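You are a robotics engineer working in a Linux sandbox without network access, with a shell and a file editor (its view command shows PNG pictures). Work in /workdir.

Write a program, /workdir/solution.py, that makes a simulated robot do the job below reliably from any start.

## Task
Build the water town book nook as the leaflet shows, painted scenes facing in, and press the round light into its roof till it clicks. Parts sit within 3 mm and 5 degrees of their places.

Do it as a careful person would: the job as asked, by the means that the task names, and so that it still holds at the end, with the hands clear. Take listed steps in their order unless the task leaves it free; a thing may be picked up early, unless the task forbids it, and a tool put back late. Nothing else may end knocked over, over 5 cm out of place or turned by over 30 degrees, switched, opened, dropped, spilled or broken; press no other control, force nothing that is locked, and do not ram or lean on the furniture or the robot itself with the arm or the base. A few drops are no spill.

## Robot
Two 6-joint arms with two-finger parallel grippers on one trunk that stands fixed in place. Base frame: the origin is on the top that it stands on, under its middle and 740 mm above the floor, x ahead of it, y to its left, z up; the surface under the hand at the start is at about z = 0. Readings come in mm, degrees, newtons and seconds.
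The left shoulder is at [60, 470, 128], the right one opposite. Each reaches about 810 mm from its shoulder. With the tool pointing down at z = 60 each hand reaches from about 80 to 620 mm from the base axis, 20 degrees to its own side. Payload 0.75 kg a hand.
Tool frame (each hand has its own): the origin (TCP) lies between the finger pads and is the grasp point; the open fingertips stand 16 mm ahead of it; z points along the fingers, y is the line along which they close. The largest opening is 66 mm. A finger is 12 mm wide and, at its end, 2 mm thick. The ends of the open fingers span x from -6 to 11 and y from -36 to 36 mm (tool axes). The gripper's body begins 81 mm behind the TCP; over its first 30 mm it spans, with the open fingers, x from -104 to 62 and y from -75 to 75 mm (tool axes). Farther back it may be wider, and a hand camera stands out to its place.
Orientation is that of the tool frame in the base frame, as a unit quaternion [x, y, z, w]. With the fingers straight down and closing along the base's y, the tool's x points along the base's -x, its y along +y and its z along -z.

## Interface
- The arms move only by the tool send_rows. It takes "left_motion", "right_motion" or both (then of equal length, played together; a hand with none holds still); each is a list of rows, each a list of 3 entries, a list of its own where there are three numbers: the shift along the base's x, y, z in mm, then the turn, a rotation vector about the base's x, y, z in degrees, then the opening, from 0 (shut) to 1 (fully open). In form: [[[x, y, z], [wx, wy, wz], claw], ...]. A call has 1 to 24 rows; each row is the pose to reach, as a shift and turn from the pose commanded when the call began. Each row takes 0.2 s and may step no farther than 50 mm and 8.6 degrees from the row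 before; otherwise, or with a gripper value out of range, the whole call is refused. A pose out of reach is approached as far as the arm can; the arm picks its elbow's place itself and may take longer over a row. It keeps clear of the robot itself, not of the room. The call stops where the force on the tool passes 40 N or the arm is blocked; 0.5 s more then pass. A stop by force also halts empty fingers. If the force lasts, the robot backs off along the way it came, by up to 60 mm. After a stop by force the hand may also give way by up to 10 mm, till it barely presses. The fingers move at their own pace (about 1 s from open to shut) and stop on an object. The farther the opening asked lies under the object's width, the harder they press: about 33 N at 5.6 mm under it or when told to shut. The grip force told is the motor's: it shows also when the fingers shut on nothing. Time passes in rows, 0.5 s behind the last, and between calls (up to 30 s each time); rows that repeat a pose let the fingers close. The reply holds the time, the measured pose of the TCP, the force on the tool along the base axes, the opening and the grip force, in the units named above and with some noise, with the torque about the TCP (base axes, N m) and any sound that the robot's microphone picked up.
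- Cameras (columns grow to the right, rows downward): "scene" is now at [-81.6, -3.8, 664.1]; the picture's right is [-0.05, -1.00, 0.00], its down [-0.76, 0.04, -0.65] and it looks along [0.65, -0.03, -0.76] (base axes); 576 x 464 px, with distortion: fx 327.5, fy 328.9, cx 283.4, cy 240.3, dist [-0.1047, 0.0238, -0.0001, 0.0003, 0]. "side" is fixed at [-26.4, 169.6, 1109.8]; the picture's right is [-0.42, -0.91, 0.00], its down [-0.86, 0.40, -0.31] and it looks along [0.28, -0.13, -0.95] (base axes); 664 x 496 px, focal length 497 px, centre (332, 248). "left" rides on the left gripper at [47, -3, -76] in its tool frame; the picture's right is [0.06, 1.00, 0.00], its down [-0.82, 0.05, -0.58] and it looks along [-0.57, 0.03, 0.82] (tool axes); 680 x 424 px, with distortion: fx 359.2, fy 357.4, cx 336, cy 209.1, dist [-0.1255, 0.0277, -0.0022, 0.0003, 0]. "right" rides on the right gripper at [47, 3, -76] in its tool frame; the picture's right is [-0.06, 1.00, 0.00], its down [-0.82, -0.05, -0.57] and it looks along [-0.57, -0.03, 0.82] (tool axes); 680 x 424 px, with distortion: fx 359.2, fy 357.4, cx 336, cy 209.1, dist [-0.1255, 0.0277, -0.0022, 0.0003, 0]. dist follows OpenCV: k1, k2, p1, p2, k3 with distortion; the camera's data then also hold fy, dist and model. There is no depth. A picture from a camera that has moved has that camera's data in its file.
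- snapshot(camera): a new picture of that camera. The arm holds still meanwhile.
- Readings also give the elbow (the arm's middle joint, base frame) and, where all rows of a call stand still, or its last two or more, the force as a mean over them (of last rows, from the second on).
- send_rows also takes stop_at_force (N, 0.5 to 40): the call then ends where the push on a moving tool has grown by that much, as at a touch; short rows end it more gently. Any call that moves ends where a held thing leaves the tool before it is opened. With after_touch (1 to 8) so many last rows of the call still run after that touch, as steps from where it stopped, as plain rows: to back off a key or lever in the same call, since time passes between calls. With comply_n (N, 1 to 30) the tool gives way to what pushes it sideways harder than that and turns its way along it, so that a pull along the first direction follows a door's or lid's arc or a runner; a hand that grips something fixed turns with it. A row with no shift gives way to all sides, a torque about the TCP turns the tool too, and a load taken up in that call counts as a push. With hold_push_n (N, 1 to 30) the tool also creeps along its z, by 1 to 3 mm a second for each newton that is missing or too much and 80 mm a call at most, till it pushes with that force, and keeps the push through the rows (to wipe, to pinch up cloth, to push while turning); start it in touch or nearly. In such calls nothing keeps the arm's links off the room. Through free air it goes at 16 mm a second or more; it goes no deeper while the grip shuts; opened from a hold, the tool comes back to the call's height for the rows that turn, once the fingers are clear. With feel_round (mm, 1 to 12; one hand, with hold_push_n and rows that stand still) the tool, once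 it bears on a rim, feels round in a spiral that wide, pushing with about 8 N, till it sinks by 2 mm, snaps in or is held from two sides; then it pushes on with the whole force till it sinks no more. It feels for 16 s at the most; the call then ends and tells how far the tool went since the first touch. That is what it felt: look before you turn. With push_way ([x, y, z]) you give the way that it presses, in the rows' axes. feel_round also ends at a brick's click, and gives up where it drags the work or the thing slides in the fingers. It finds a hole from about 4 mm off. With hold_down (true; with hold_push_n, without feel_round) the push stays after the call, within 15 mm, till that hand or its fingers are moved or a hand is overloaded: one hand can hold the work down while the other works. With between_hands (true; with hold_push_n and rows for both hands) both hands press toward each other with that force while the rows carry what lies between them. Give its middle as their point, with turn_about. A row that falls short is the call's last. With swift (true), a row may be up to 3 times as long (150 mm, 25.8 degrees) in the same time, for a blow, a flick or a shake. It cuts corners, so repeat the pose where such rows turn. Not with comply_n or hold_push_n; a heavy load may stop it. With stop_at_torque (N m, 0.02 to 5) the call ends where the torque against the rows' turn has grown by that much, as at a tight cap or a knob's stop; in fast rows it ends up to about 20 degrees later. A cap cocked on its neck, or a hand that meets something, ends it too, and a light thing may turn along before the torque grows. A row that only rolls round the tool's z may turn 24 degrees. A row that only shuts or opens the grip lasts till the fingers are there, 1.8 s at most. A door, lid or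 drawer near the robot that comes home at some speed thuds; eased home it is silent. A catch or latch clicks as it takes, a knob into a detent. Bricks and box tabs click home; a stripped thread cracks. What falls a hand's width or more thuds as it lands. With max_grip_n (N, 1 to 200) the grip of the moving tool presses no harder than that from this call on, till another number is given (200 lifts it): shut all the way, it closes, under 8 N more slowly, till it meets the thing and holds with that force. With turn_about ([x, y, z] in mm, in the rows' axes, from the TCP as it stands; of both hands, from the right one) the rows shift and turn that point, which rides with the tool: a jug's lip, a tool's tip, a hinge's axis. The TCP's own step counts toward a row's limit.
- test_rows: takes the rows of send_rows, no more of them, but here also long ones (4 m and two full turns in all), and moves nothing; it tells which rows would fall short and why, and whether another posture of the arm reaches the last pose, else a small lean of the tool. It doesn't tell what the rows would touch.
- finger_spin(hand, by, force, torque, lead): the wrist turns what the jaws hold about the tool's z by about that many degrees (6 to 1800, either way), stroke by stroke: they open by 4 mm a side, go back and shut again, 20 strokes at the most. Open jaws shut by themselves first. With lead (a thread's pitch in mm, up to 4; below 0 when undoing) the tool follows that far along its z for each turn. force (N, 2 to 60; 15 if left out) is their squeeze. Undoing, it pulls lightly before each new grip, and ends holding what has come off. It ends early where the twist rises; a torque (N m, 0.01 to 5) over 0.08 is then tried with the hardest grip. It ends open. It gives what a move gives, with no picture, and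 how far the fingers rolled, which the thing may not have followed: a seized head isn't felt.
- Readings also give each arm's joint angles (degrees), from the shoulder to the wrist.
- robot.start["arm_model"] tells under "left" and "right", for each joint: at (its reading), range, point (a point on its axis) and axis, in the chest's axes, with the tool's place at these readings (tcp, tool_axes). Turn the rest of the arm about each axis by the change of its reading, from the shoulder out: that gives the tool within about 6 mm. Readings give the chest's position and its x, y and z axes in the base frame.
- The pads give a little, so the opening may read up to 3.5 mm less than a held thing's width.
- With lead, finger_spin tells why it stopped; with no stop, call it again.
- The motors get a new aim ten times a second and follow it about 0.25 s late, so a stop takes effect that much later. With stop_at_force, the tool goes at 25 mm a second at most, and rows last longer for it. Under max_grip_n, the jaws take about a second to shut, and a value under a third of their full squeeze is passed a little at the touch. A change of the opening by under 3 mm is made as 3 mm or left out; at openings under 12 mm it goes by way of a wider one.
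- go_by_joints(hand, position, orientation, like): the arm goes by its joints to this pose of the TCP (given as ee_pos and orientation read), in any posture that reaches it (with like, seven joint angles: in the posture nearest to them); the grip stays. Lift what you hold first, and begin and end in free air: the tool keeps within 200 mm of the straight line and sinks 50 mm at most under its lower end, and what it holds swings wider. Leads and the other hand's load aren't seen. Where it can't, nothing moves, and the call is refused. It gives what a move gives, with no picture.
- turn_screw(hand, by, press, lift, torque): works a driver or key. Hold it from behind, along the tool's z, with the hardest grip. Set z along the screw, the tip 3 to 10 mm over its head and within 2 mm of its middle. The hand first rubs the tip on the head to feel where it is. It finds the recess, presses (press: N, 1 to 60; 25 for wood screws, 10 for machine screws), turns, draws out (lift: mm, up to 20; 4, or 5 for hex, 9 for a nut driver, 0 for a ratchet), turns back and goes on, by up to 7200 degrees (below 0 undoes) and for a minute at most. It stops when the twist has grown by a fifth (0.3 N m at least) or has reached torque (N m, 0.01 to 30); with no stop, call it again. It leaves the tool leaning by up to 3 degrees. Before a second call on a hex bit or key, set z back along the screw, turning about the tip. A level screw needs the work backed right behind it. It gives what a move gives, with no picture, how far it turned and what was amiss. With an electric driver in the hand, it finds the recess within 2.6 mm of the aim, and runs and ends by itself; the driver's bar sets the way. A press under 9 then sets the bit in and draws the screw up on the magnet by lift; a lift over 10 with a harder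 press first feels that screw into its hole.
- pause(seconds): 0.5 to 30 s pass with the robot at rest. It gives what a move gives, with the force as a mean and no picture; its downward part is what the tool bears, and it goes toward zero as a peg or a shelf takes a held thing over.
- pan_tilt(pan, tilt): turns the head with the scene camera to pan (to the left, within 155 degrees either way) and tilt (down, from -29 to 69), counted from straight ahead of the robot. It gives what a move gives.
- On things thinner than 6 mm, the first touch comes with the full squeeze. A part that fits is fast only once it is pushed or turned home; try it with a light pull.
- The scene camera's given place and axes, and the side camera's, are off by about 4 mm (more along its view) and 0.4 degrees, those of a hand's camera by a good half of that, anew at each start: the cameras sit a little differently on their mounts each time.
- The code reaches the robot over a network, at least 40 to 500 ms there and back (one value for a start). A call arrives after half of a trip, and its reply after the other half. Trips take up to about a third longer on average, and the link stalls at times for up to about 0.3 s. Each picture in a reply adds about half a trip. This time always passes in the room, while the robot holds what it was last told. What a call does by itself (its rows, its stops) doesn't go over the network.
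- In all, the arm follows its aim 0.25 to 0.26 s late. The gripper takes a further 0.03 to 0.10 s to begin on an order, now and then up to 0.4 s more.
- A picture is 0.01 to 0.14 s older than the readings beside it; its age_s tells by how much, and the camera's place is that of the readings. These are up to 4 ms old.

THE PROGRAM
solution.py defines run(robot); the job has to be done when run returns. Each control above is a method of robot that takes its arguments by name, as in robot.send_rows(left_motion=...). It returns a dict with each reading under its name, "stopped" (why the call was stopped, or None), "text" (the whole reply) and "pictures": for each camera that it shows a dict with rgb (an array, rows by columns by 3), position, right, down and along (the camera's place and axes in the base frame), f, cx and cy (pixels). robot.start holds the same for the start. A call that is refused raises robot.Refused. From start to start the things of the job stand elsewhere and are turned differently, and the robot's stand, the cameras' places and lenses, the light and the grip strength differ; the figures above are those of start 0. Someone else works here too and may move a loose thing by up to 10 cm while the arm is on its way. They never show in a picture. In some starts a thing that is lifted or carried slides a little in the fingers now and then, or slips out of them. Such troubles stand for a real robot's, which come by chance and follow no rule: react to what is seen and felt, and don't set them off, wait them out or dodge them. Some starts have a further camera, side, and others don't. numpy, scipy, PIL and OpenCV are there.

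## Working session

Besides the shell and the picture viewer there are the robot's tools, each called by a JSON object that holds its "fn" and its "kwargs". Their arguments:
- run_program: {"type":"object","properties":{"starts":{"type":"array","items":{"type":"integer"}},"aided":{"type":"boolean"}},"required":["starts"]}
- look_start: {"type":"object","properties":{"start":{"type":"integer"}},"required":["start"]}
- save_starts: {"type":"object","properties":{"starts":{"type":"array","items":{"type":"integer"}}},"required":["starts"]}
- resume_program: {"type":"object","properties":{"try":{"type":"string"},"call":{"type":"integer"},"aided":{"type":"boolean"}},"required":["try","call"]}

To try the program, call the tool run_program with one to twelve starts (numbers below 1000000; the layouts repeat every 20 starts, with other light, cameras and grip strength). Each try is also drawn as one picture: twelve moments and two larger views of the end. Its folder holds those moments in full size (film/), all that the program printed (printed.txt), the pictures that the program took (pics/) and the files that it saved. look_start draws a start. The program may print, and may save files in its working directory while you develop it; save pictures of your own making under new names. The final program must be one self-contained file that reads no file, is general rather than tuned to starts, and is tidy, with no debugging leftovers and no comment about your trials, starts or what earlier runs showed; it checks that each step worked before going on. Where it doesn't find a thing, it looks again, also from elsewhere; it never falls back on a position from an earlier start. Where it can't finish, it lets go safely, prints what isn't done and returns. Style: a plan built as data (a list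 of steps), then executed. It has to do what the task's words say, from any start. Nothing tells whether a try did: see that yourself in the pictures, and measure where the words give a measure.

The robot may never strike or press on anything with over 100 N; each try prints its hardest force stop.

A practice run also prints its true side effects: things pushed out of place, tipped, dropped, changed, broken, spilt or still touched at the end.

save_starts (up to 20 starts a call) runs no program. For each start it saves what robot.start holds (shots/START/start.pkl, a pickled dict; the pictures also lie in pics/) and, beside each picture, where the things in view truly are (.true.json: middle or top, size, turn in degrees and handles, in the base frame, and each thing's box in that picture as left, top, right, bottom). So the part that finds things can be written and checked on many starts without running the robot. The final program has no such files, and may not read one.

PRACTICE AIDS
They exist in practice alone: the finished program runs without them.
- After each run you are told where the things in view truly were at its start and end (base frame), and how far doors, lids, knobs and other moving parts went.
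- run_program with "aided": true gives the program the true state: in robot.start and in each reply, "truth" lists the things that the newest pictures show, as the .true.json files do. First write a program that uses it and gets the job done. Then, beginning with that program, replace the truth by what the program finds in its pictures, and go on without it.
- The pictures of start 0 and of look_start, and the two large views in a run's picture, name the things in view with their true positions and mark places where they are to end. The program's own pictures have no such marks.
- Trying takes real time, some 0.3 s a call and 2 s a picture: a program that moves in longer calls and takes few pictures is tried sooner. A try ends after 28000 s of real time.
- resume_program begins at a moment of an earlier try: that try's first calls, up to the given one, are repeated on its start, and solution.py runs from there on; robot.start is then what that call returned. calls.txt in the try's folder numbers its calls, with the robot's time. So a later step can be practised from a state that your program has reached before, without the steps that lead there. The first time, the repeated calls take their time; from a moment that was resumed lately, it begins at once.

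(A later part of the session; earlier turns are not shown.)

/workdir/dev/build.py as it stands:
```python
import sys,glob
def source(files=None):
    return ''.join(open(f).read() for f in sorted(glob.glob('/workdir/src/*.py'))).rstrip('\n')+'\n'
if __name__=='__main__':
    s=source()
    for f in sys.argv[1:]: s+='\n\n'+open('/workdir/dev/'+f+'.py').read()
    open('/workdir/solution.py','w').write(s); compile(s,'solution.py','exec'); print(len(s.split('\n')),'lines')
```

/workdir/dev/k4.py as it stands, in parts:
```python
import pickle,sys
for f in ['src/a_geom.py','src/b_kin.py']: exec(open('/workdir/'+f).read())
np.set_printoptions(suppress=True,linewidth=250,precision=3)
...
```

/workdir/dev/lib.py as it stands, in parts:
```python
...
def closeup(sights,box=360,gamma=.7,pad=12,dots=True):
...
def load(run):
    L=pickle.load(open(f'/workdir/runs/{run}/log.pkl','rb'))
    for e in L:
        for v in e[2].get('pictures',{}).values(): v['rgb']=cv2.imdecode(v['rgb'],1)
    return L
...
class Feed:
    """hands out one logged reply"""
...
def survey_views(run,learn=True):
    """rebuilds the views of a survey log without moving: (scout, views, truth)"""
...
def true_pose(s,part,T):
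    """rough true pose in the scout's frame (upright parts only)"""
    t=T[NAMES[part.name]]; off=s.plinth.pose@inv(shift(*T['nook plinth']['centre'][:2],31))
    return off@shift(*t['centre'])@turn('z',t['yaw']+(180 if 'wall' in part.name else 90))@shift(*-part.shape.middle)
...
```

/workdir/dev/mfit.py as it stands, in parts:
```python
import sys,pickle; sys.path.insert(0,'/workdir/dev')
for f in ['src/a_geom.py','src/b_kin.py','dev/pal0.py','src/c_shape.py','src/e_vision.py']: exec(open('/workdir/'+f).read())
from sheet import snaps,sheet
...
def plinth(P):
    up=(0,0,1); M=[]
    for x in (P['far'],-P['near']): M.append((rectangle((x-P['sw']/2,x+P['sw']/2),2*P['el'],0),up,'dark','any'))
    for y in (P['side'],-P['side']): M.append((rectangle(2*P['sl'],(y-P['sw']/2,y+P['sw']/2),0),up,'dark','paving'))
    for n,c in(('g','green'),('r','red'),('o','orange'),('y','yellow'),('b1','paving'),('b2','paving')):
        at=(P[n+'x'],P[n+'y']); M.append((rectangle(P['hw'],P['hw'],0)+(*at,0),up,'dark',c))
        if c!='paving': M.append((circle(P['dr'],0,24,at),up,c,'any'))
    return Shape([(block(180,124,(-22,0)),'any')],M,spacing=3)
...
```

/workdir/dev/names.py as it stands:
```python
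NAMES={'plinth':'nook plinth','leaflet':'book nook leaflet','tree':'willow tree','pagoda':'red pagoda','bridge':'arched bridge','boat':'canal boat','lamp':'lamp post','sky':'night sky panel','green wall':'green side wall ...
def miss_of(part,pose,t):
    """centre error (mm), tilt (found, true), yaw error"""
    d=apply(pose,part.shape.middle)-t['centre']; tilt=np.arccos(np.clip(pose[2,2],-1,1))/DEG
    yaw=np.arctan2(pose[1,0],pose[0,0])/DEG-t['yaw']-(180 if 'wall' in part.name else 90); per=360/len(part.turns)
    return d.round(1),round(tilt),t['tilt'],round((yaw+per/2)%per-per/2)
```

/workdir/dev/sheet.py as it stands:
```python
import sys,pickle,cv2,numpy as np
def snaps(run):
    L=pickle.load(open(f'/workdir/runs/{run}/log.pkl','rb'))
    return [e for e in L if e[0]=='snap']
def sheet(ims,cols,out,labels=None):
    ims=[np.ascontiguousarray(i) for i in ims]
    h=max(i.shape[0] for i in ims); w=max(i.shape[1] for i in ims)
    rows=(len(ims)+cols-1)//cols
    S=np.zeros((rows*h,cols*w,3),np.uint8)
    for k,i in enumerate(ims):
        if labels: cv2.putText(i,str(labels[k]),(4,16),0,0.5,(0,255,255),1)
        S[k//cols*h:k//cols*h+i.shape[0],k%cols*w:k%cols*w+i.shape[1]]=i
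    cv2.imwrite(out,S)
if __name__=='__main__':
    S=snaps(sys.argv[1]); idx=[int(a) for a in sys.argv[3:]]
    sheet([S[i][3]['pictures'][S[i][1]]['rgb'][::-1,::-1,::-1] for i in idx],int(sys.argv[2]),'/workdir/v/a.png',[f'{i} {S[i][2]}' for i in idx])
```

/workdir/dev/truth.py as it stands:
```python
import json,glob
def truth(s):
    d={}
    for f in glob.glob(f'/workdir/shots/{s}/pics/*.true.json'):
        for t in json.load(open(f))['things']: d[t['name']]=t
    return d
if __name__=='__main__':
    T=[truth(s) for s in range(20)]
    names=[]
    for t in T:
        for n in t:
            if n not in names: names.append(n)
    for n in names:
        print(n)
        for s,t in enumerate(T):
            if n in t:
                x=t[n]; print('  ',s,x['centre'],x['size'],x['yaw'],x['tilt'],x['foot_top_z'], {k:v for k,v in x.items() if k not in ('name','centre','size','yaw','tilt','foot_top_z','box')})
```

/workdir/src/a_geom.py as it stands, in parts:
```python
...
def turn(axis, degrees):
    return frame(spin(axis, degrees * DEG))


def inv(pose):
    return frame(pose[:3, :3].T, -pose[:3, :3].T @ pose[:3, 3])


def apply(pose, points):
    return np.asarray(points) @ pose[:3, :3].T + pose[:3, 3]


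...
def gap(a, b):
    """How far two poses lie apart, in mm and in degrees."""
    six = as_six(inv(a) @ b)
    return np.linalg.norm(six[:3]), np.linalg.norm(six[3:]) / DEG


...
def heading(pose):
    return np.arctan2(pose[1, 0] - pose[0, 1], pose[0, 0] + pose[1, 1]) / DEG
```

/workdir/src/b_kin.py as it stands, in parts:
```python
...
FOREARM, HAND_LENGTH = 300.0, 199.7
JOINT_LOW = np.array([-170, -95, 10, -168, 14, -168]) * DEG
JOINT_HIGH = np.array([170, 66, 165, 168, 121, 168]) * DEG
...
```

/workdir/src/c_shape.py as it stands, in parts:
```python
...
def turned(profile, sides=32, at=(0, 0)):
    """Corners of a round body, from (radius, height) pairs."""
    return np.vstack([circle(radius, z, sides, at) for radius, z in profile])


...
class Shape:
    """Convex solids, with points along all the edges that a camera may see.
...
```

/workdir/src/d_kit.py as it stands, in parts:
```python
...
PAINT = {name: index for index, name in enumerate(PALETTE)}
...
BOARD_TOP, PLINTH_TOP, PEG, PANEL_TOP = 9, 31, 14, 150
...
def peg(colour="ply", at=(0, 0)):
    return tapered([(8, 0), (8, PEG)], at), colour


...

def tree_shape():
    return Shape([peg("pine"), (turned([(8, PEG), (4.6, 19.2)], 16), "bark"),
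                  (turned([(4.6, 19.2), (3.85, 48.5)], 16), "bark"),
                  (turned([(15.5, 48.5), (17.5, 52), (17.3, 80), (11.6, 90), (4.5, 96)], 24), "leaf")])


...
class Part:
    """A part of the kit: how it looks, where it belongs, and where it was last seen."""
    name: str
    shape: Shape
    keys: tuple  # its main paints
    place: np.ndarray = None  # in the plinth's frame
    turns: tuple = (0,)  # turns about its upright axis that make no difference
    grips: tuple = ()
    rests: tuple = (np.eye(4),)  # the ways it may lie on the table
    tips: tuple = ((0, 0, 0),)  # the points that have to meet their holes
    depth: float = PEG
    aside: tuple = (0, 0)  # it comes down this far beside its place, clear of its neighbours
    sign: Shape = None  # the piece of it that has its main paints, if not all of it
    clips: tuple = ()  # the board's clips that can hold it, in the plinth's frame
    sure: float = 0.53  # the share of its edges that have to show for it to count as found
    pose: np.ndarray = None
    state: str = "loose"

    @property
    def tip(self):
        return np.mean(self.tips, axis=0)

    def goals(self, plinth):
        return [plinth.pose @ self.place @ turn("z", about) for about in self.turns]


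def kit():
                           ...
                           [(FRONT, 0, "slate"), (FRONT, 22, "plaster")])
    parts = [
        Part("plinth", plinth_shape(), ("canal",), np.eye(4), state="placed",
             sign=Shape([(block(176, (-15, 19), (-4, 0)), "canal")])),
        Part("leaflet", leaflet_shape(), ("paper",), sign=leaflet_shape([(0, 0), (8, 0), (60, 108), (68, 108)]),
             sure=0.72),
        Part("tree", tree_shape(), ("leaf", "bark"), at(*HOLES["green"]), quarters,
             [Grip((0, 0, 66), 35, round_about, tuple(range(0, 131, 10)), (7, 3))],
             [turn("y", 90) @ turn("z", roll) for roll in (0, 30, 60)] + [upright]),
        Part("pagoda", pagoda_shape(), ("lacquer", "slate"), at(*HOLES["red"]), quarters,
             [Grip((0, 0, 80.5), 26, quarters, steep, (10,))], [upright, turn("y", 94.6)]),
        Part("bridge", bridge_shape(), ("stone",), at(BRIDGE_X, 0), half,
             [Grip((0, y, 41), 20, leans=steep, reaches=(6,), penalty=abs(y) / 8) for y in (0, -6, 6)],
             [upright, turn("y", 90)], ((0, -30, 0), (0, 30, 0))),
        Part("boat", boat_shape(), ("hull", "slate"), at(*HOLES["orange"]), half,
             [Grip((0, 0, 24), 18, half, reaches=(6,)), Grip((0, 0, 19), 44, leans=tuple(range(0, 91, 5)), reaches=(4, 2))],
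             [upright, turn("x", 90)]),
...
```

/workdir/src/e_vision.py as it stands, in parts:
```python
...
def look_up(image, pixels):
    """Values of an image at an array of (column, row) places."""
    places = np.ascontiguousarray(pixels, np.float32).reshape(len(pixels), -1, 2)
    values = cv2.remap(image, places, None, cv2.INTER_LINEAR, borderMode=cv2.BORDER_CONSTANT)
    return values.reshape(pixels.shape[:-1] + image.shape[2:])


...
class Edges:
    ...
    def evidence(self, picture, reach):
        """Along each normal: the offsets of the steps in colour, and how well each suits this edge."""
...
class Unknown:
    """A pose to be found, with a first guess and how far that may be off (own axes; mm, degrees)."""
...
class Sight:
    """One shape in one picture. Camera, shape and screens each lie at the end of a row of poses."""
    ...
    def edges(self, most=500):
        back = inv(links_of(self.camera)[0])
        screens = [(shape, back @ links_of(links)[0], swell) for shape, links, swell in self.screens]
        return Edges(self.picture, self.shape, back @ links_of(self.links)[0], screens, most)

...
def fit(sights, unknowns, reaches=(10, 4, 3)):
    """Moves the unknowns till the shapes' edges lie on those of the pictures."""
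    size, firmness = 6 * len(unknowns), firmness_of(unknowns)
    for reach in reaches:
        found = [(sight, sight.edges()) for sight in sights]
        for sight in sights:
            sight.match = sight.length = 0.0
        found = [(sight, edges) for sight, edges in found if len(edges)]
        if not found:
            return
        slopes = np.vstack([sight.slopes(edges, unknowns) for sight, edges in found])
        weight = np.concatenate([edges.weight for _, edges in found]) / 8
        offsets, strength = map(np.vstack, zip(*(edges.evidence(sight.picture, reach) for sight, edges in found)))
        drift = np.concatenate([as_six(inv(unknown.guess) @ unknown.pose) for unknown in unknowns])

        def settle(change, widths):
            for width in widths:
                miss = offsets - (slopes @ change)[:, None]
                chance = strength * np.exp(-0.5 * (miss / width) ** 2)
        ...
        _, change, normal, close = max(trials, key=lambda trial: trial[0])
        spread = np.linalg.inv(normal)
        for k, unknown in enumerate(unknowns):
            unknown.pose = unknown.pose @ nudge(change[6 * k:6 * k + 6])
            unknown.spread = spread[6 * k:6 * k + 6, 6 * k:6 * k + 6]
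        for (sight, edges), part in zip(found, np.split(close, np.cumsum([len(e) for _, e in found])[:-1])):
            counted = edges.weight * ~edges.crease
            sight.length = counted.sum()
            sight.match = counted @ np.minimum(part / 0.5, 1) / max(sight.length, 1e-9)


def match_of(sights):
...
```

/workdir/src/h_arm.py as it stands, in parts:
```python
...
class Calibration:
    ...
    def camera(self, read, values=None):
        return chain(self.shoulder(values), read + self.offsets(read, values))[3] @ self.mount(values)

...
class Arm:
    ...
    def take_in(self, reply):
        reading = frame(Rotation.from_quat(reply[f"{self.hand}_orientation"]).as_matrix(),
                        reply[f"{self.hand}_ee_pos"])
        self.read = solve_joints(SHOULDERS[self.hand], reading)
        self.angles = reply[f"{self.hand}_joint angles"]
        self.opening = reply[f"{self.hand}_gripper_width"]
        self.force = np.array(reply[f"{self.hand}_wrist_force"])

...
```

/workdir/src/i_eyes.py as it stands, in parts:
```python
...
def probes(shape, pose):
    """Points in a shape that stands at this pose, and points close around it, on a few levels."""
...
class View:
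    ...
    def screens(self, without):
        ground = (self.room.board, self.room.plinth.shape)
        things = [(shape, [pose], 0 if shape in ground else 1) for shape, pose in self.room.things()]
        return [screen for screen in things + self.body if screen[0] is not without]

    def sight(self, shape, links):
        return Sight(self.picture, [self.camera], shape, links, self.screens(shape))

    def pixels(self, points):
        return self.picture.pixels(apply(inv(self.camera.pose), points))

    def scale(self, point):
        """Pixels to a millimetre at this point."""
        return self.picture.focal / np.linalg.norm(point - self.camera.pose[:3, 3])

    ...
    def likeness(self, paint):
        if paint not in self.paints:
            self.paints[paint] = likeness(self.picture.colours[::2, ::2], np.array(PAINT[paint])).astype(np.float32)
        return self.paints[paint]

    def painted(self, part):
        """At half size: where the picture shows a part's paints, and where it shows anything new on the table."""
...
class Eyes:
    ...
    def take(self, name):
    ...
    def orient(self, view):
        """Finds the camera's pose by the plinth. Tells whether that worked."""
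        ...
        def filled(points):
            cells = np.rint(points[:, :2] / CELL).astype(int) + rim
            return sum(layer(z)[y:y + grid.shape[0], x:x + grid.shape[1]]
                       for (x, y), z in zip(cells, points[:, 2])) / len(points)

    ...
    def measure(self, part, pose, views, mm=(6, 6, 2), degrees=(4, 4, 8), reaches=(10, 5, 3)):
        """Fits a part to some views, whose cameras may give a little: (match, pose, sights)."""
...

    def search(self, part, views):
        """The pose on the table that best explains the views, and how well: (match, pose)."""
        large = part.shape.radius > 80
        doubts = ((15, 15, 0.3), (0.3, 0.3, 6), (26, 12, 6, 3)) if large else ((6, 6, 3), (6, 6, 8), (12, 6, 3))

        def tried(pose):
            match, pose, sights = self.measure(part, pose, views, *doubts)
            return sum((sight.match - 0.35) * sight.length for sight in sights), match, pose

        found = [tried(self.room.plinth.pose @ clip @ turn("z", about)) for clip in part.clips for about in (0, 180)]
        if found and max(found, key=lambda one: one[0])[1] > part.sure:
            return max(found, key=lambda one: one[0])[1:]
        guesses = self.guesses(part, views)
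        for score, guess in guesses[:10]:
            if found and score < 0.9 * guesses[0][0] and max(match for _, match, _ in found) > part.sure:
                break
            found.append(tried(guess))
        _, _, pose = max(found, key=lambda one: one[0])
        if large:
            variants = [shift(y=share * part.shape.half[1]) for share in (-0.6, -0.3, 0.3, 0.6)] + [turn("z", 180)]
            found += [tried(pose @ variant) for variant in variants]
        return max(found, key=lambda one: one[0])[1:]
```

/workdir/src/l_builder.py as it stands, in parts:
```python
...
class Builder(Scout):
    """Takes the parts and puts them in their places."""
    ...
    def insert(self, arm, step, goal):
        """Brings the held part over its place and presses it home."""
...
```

View /workdir/v/a.png

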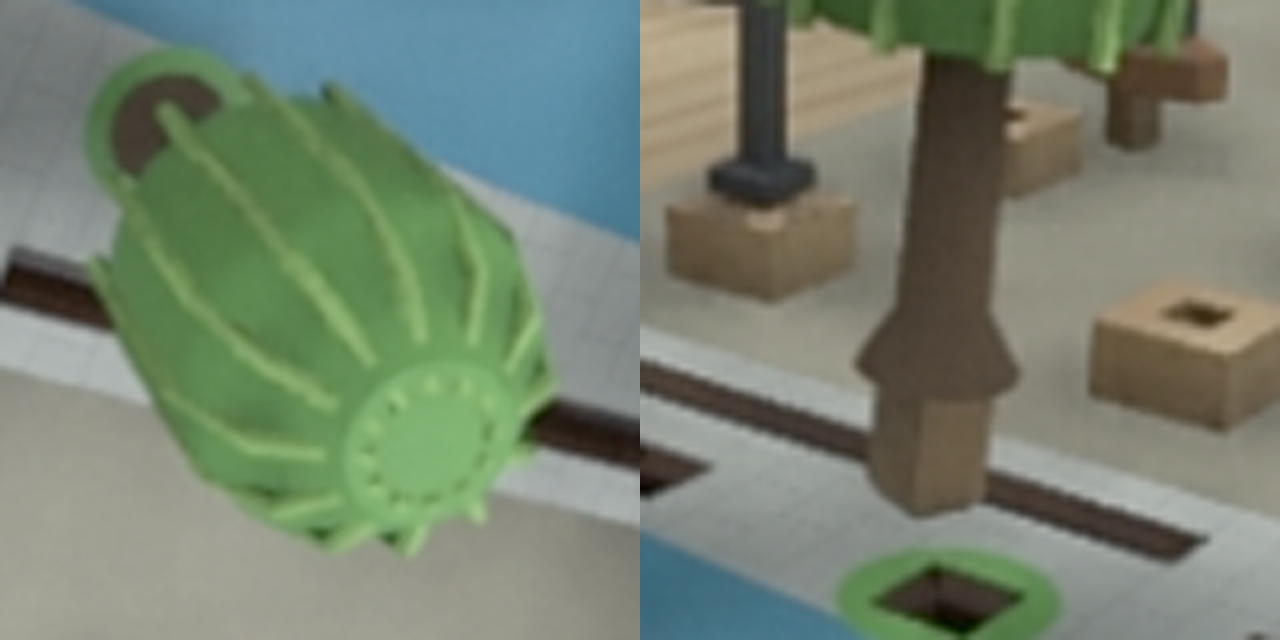

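```bash
cd /workdir; export OMP_NUM_THREADS=1 OPENBLAS_NUM_THREADS=1; cat dev/t2.py; cat > dev/t5.py <<'E'
import sys; sys.path.insert(0,'/workdir/dev')
from lib import *
s,V,T=survey_views(sys.argv[1])
print(len(V),{k:(v['centre'],v['yaw']) for k,v in T.items() if 'wall' in k or 'plinth' in k or 'sky' in k or 'gate' in k})
V=V[:19]; tiles=[]
for n in ('sky','green wall','red wall','gate'):
    p=s.room.parts[n]
    for clip in p.clips:
        for about in (0,180):
            m,pose,S=s.eyes.measure(p,s.plinth.pose@clip@turn('z',about),V,(15,15,.3),(.3,.3,6),(26,12,6,3))
            print(n,clip[:2,3],about,round(m,2),round(sum((x.match-.35)*x.length for x in S)),(inv(s.plinth.pose)@pose)[:3,3],round(heading(pose)))
    m,pose=s.eyes.search(p,V); print('->',m)
    if m>p.sure: p.pose=pose
p=s.room.parts['red wall']; m,pose,S=s.eyes.measure(p,true_pose(s,p,T),V,(3,3,.3),(.3,.3,2),(8,4,3)); print('true',m,(inv(s.plinth.pose)@pose)[:3,3])
S=sorted(S,key=lambda x:-x.length)[:8]; print([(round(x.match,2),round(x.length)) for x in S])
sheet([closeup([x],330) for x in S],4,'/workdir/v/a.png')
E
python dev/t5.py 008_start19
```

```text
exec(open('/workdir/dev/lib.py').read())
ims=[]; labels=[]
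for run in sys.argv[1:]:
    s,V,T=survey_views(run); print('\n'+run,end='')
    for n in ('roof','sky','green wall','red wall','gate','leaflet','tree','pagoda','bridge','beam','light','lamp','boat'):
        t=time.time(); p=s.room.parts[n]; m,pose=s.eyes.search(p,V)
        if pose is None: print(n,'none'); continue
        m2,pose,S=s.eyes.measure(p,pose,V,(3,3,2),(3,3,5),(5,3))
        d=miss_of(p,to_truth(s,T)@pose,T[NAMES[n]]); bad=np.abs(d[0]).max()>3 or abs(d[1]-d[2])>5 or (abs(d[3])>5 and n not in('tree','light'))
        if not bad: print('  ',n[:6],round(m,2),end='')
        else: print('\n BAD',n,round(m,2),round(m2,2),*miss_of(p,to_truth(s,T)@pose,T[NAMES[n]]),round(time.time()-t,1),len(S))
        if m>.52: p.pose=pose
        if S: ims.append(closeup([max(S,key=lambda x:x.length)],250)); labels.append(n)
sheet(ims,7,'/workdir/v/a.png',labels)
31 {'night sky panel': ([475.0, 100.0, 91.0], -90.0), 'moon gate panel': ([475.0, 250.0, 91.0], -90.0), 'green side wall': ([350.0, 350.0, 91.0], -90.0), 'red side wall': ([360.0, -420.0, 91.0], 90.0), 'nook plinth': ([320.0, -35.0, 20.0], -90.0)}
sky [155. 135.] 0 0.72 1302 [155.31 134.87 -22.17] 0
sky [155. 135.] 180 0.35 26 [155.04 135.1  -22.29] 180
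sky [155. 285.] 0 0.33 -74 [155.06 284.82 -21.95] 0
sky [155. 285.] 180 0.47 450 [154.96 284.78 -21.98] -180
-> 0.7228041626745884
green wall [ 30. 385.] 0 0.66 853 [ 29.76 384.91 -22.17] 90
green wall [ 30. 385.] 180 0.39 129 [ 29.74 385.16 -22.26] -90
green wall [  40. -385.] 0 0.37 70 [  40.11 -385.07  -22.38] 90
green wall [  40. -385.] 180 0.66 859 [  40.08 -385.14  -22.39] -90
-> 0.6573881593672817
red wall [ 30. 385.] 0 0.51 428 [ 29.64 384.89 -22.15] 90
red wall [ 30. 385.] 180 0.38 91 [ 29.72 385.17 -22.27] -90
red wall [  40. -385.] 0 0.0 0 [  40. -385.  -22.] 90
red wall [  40. -385.] 180 0.0 0 [  40. -385.  -22.] -90
-> 0.5053650933149428
gate [155. 135.] 0 0.0 0 [155. 135. -22.] 0
gate [155. 135.] 180 0.0 0 [155. 135. -22.] 180
gate [155. 285.] 0 0.59 1814 [154.43 284.67 -22.25] 0
gate [155. 285.] 180 0.47 447 [154.97 284.76 -21.98] -180
-> 0.595510844851398
true 0.0 [  40. -385.  -22.]
[]Traceback (most recent call last):
  File "/workdir/dev/t5.py", line 16, in <module>
    sheet([closeup([x],330) for x in S],4,'/workdir/v/a.png')
    ~~~~~^^^^^^^^^^^^^^^^^^^^^^^^^^^^^^^^^^^^^^^^^^^^^^^^^^^^
  File "/workdir/dev/sheet.py", line 7, in sheet
    h=max(i.shape[0] for i in ims); w=max(i.shape[1] for i in ims)
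ValueError: max() iterable argument is empty
```

```bash
cd /workdir; export OMP_NUM_THREADS=1 OPENBLAS_NUM_THREADS=1; cat > dev/t6.py <<'E'
import sys; sys.path.insert(0,'/workdir/dev')
from lib import *
for run in sys.argv[1:]:
    s,V,T=survey_views(run); V=V[:19]; print(run)
    for n in ('sky','gate','green wall','red wall'):
        p=s.room.parts[n]; maps=[v.painted(p) for v in V]; out=[]
        for clip in p.clips:
            for about in (0,180):
                m,pose,S=s.eyes.measure(p,s.plinth.pose@clip@turn('z',about),V,(3,3,.3),(.3,.3,2),(8,4,3))
                pts=probes(p.sign or p.shape,pose)[0]
                a,b=sum(look_up(im,v.pixels(pts)[None]/2)[0] for v,im in zip(V,maps)).T
                out.append('%.2f/%.2f%s'%(m,a.sum()/b.sum(),'*' if gap(pose,true_pose(s,p,T))[0]<8 and gap(pose,true_pose(s,p,T))[1]<20 else ' '))
        print('  %-10s'%n,*out)
E
python dev/t6.py 008_start19 008_start3 007_start0 007_start1 007_start2 007_start5
```

```text
008_start19
  sky        0.72/0.77* 0.35/0.76  0.33/0.11  0.47/0.12 
  gate       0.26/0.40  0.35/0.40  0.59/0.76* 0.47/0.73 
  green wall 0.66/0.61* 0.39/0.57  0.37/0.29  0.66/0.21 
  red wall   0.51/0.17  0.38/0.18  0.37/0.74  0.82/0.67*
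008_start3
  sky        0.70/0.89* 0.35/0.80  0.31/0.11  0.45/0.11 
  gate       0.25/0.42  0.35/0.38  0.59/0.75* 0.45/0.75 
  green wall 0.67/0.58* 0.38/0.52  0.36/0.31  0.66/0.25 
  red wall   0.52/0.17  0.37/0.13  0.35/0.71  0.82/0.73*
007_start0
  sky        0.74/0.80* 0.37/0.74  0.46/0.10  0.44/0.11 
  gate       0.28/0.31  0.37/0.35  0.70/0.57* 0.49/0.57 
  green wall 0.66/0.46* 0.37/0.45  0.36/0.28  0.57/0.30 
  red wall   0.52/0.26  0.36/0.26  0.36/0.82  0.82/0.64*
007_start1
  sky        0.79/0.91* 0.35/0.91  0.35/0.11  0.46/0.10 
  gate       0.24/0.29  0.36/0.32  0.61/0.82* 0.46/0.81 
  green wall 0.75/0.66* 0.40/0.54  0.34/0.27  0.58/0.21 
  red wall   0.62/0.22  0.39/0.20  0.34/0.62  0.82/0.64*
007_start2
  sky        0.76/0.85* 0.35/0.85  0.35/0.11  0.40/0.12 
  gate       0.23/0.36  0.35/0.39  0.62/0.73* 0.41/0.74 
  green wall 0.83/0.63* 0.35/0.64  0.32/0.22  0.55/0.23 
  red wall   0.67/0.26  0.35/0.19  0.32/0.57  0.82/0.52*
007_start5
  sky        0.79/0.77* 0.37/0.76  0.36/0.08  0.50/0.08 
  gate       0.29/0.39  0.38/0.41  0.68/0.60* 0.49/0.63 
  green wall 0.65/0.53* 0.40/0.53  0.40/0.23  0.62/0.19 
  red wall   0.58/0.20  0.39/0.15  0.39/0.56  0.81/0.60*
```

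```bash
cd /workdir; export OMP_NUM_THREADS=1 OPENBLAS_NUM_THREADS=1; python - <<'E'
import re
def sub(f,a,b):
    s=open(f).read(); assert s.count(a)==1,(f,a,s.count(a)); open(f,'w').write(s.replace(a,b))
sub('src/i_eyes.py','''        found = [tried(self.room.plinth.pose @ clip @ turn("z", about)) for clip in part.clips for about in (0, 180)]
        if found and max(found, key=lambda one: one[0])[1] > part.sure:
            return max(found, key=lambda one: one[0])[1:]
        guesses = self.guesses(part, views)
        for score''','''        def filled(pose):
            points = probes(part.sign or part.shape, pose)[0][None]
            shown, seen = sum(look_up(view.painted(part), view.pixels(points) / 2)[0].sum(0) for view in views)
            return shown / (seen + 1)

        clips = [self.room.plinth.pose @ clip for clip in part.clips]
        if clips and max(fills := list(map(filled, clips))) > 0.35:
            _, match, pose = max((tried(clips[np.argmax(fills)] @ turn("z", about)) for about in (0, 180)),
                                 key=lambda one: one[0])
            if match > part.sure:
                return match, pose
        guesses, found = self.guesses(part, views), []
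        for score''')
sub('src/b_kin.py','[-170, -95, 10,','[-170, -95, 34,')
sub('src/d_kit.py','''def tree_shape():
    return Shape([peg("pine"), (turned([(8, PEG), (4.6, 19.2)], 16), "bark"),
                  (turned([(4.6, 19.2), (3.85, 48.5)], 16), "bark"),
                  (turned([(15.5, 48.5), (17.5, 52), (17.3, 80), (11.6, 90), (4.5, 96)], 24), "leaf")])
''','''def tree_shape(crown=True):
    foot = [peg("pine"), (turned([(8, PEG), (4.6, 19.2)], 16), "bark"),
            (turned([(4.6, 19.2), (3.85, 48.5 if crown else 30)], 16), "bark")]
    return Shape(foot + [(turned([(17, 48.5), (17.3, 80), (11.6, 90), (4.5, 96)], 24), "leaf")] * crown,
                 spacing=2 if crown else 1)
''')
sub('src/d_kit.py','''    clips: tuple = ()  #''','''    foot: Shape = None  # of a round part: the piece that shows how it is turned about its axis
    clips: tuple = ()  #''')
sub('src/d_kit.py','''             [turn("y", 90) @ turn("z", roll) for roll in (0, 30, 60)] + [upright]),''','''             [turn("y", 90), upright], foot=tree_shape(crown=False)),''')
sub('src/i_eyes.py','''    def search(self, part, views):''','''    def roll(self, part, links, views):
        """The turn about its axis at which the square peg of a round part fits the views best."""
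        def tried(about):
            unknown = Unknown(turn("z", about), 0.8, (0.5, 0.5, 5))
            sights = [Sight(view.picture, [view.camera], part.foot, links + [unknown], view.screens(part.shape))
                      for view in views]
            return fit(sights, [unknown], (4, 2, 2)), heading(unknown.pose)

        self.rolls = list(map(tried, range(-45, 45, 9)))
        return turn("z", max(self.rolls)[1])

    def search(self, part, views):''')
sub('src/e_vision.py','''    """Moves the unknowns till the shapes' edges lie on those of the pictures."""''','''    """Moves the unknowns till the shapes' edges lie on those of the pictures. Returns how much speaks for the result."""''')
sub('src/e_vision.py','''        if not found:
            return
''','''        if not found:
            return 0.0
''')
sub('src/e_vision.py','''            sight.match = counted @ np.minimum(part / 0.5, 1) / max(sight.length, 1e-9)
''','''            sight.match = counted @ np.minimum(part / 0.5, 1) / max(sight.length, 1e-9)
    return weight @ (close - 0.25)
''')
E
cat > dev/t7.py <<'E'
import sys; sys.path.insert(0,'/workdir/dev')
from lib import *
def restore(run,name,upto):
    L=load(run); rob=Feed(L[0][2]); b=Builder(rob); st=pickle.load(open(f'/workdir/runs/{run}/state_{name}.pkl','rb'))
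    b.eyes.gains=st['gains']
    for n,(p,s) in st['parts'].items(): b.room.parts[n].pose,b.room.parts[n].state=p,s
    for a in b.arms: c=a.calibration; c.values,c.spread,c.seen,c.mount_seen=st['arms'][a.hand]['cal']
    def view(i):
        rep=next(e[2] for e in L[:i][::-1] if 'left_ee_pos' in e[2])
        for a in b.arms: a.take_in(rep)
        rob.rep=L[i][2]; return b.eyes.take(L[i][1]['camera'])
    return b,L,view
if __name__=='__main__':
  tiles=[]
  for run,calls in (('008_start3',(75,81)),('008_start4',(88,))):
    b,L,view=restore(run,'tree',0); p=b.room.parts['tree']
    for i in calls:
        v=view(i); b.eyes.orient(v); t=[t for t in L[i][2]['truth'] if 'tree' in t['name']][0]
        pose=true_pose(b,p,{x['name']:x for x in L[0][2]['truth']+L[i][2]['truth']}); p.pose=None
        u=Unknown(pose,3,(4,4,.1)); S=[v.sight(p.shape,[u])]; fit(S,[u],(10,5,3)); r=b.eyes.roll(p,[u.pose],[v])
        print(run,i,round(S[0].match,2),'roll err',round(heading(r),1),np.round(b.eyes.rolls,1).tolist())
        tiles.append(closeup([Sight(v.picture,[v.camera],p.foot,[u.pose@r],v.screens(p.shape))],330)); tiles.append(closeup(S,330))
  sheet(tiles,4,'/workdir/v/a.png')
E
python dev/t7.py
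```

```text
008_start3 75 0.55 roll err -0.4 [[0.7, -45.1], [0.6, -34.4], [0.8, -25.1], [0.9, -16.9], [1.0, -8.4], [1.0, -0.4], [0.6, 8.3], [0.6, 17.8], [0.6, 26.7], [0.5, 35.5]]
008_start3 81 0.52 roll err 0.7 [[-0.7, -44.8], [-0.8, -35.3], [-0.6, -26.5], [-0.5, -16.4], [-0.3, -7.6], [-0.1, 0.7], [-0.3, 8.3], [-0.5, 16.4], [-0.6, 26.4], [-0.8, 35.4]]
008_start4 88 0.68 roll err 7.0 [[2.6, -47.6], [2.6, -34.1], [3.0, -21.8], [3.3, -15.2], [3.5, -7.5], [3.5, 1.0], [3.7, 7.0], [3.4, 16.5], [3.1, 25.6], [3.0, 32.0]]
```

View /workdir/v/a.png

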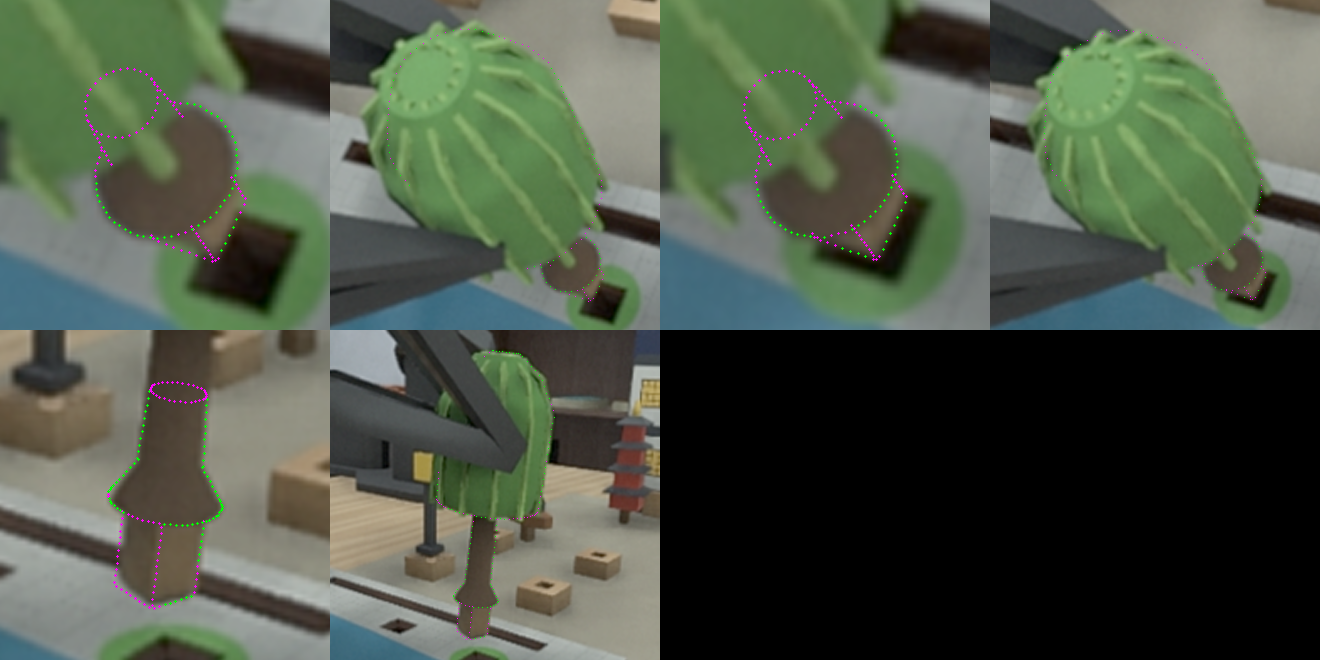

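```bash
cd /workdir; export OMP_NUM_THREADS=1 OPENBLAS_NUM_THREADS=1; cat > dev/t8.py <<'E'
exec(open('/workdir/dev/t7.py').read().split("if __name__")[0])
for run,calls in (('008_start3',(75,)),('008_start4',(88,))):
    b,L,view=restore(run,'tree',0); p=b.room.parts['tree']
    for i in calls:
        v=view(i); b.eyes.orient(v)
        pose=true_pose(b,p,{x['name']:x for x in L[0][2]['truth']+L[i][2]['truth']}); p.pose=None
        u=Unknown(pose,3,(4,4,.1)); S=[v.sight(p.shape,[u])]; fit(S,[u],(10,5,3))
        eye=inv(u.pose)[:3,:3]@v.camera.pose[:3,3]+inv(u.pose)[:3,3]
        for n in ((1,0,0),(-1,0,0),(0,1,0),(0,-1,0)):
            if np.dot(n,eye)>0:
                c=look_up(v.picture.colours,v.pixels(apply(u.pose,[np.array(n)*4+(0,0,3)]))[None])[0,0]
                print(run,n,c*255,{k:round(float(likeness(c,np.array(PAINT[k]))),2) for k in ('pine','ply','hull','bark')})
        print('trunk',look_up(v.picture.colours,v.pixels(apply(u.pose,[(0,0,30),(0,0,16)]))[None])[0]*255, v.scale(u.pose[:3,3]))
        s=Sight(v.picture,[v.camera],p.foot,[u.pose],v.screens(p.shape)); e=s.edges(); o,st=e.evidence(v.picture,3)
        loc=apply(inv(u.pose)@v.camera.pose,e.points); k=loc[:,2]<13
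        if run[-1]=='4': print(np.c_[loc[k],o[k,0],st[k,0],e.crease[k]][::3])
E
python dev/t8.py
```

```text
008_start3 (-1, 0, 0) [89.26 69.71 49.35] {'pine': 0.73, 'ply': 0.57, 'hull': 0.82, 'bark': 0.66}
008_start3 (0, 1, 0) [68.34 75.34 45.36] {'pine': 0.08, 'ply': 0.15, 'hull': 0.08, 'bark': 0.13}
trunk [[ 86.24 117.39  58.14]
 [ 86.8  107.62  56.25]] 1.5611481078530778
008_start4 (-1, 0, 0) [76.3  60.19 41.46] {'pine': 0.58, 'ply': 0.61, 'hull': 0.76, 'bark': 0.7}
008_start4 (0, 1, 0) [61.72 50.56 37.27] {'pine': 0.27, 'ply': 0.93, 'hull': 0.42, 'bark': 0.91}
trunk [[47.83 36.31 27.03]
 [54.46 41.68 32.16]] 1.6413972230004774
[[ 3.5   4.   -0.   -1.5   0.13  0.  ]
 [ 0.5   4.   -0.   -0.91  0.26  0.  ]
 [-2.5   4.   -0.   -1.    0.27  0.  ]
 [-4.    2.5  -0.   -0.32  0.19  0.  ]
 [-4.   -0.5  -0.   -0.12  0.36  0.  ]
 [-4.   -3.5  -0.   -0.16  0.33  0.  ]
 [-4.    4.   10.5  -0.38  0.12  1.  ]
 [-4.    4.    7.5  -0.36  0.14  1.  ]
 [-4.    4.    4.5  -0.33  0.12  1.  ]
 [-4.    4.    1.5   2.22  0.    1.  ]
 [-4.   -4.   10.5   0.34  0.33  0.  ]
 [-4.   -4.    7.5   0.23  0.57  0.  ]
 [-4.   -4.    4.5   0.74  0.03  0.  ]
 [-4.   -4.    1.5  -2.01  0.15  0.  ]
 [ 4.    4.    1.5  -0.65  0.06  0.  ]
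 [ 4.    4.    4.5   0.04  0.02  0.  ]
 [ 4.    4.    7.5  -0.57  0.22  0.  ]
 [ 4.    4.   10.5   0.01  0.06  0.  ]]
```

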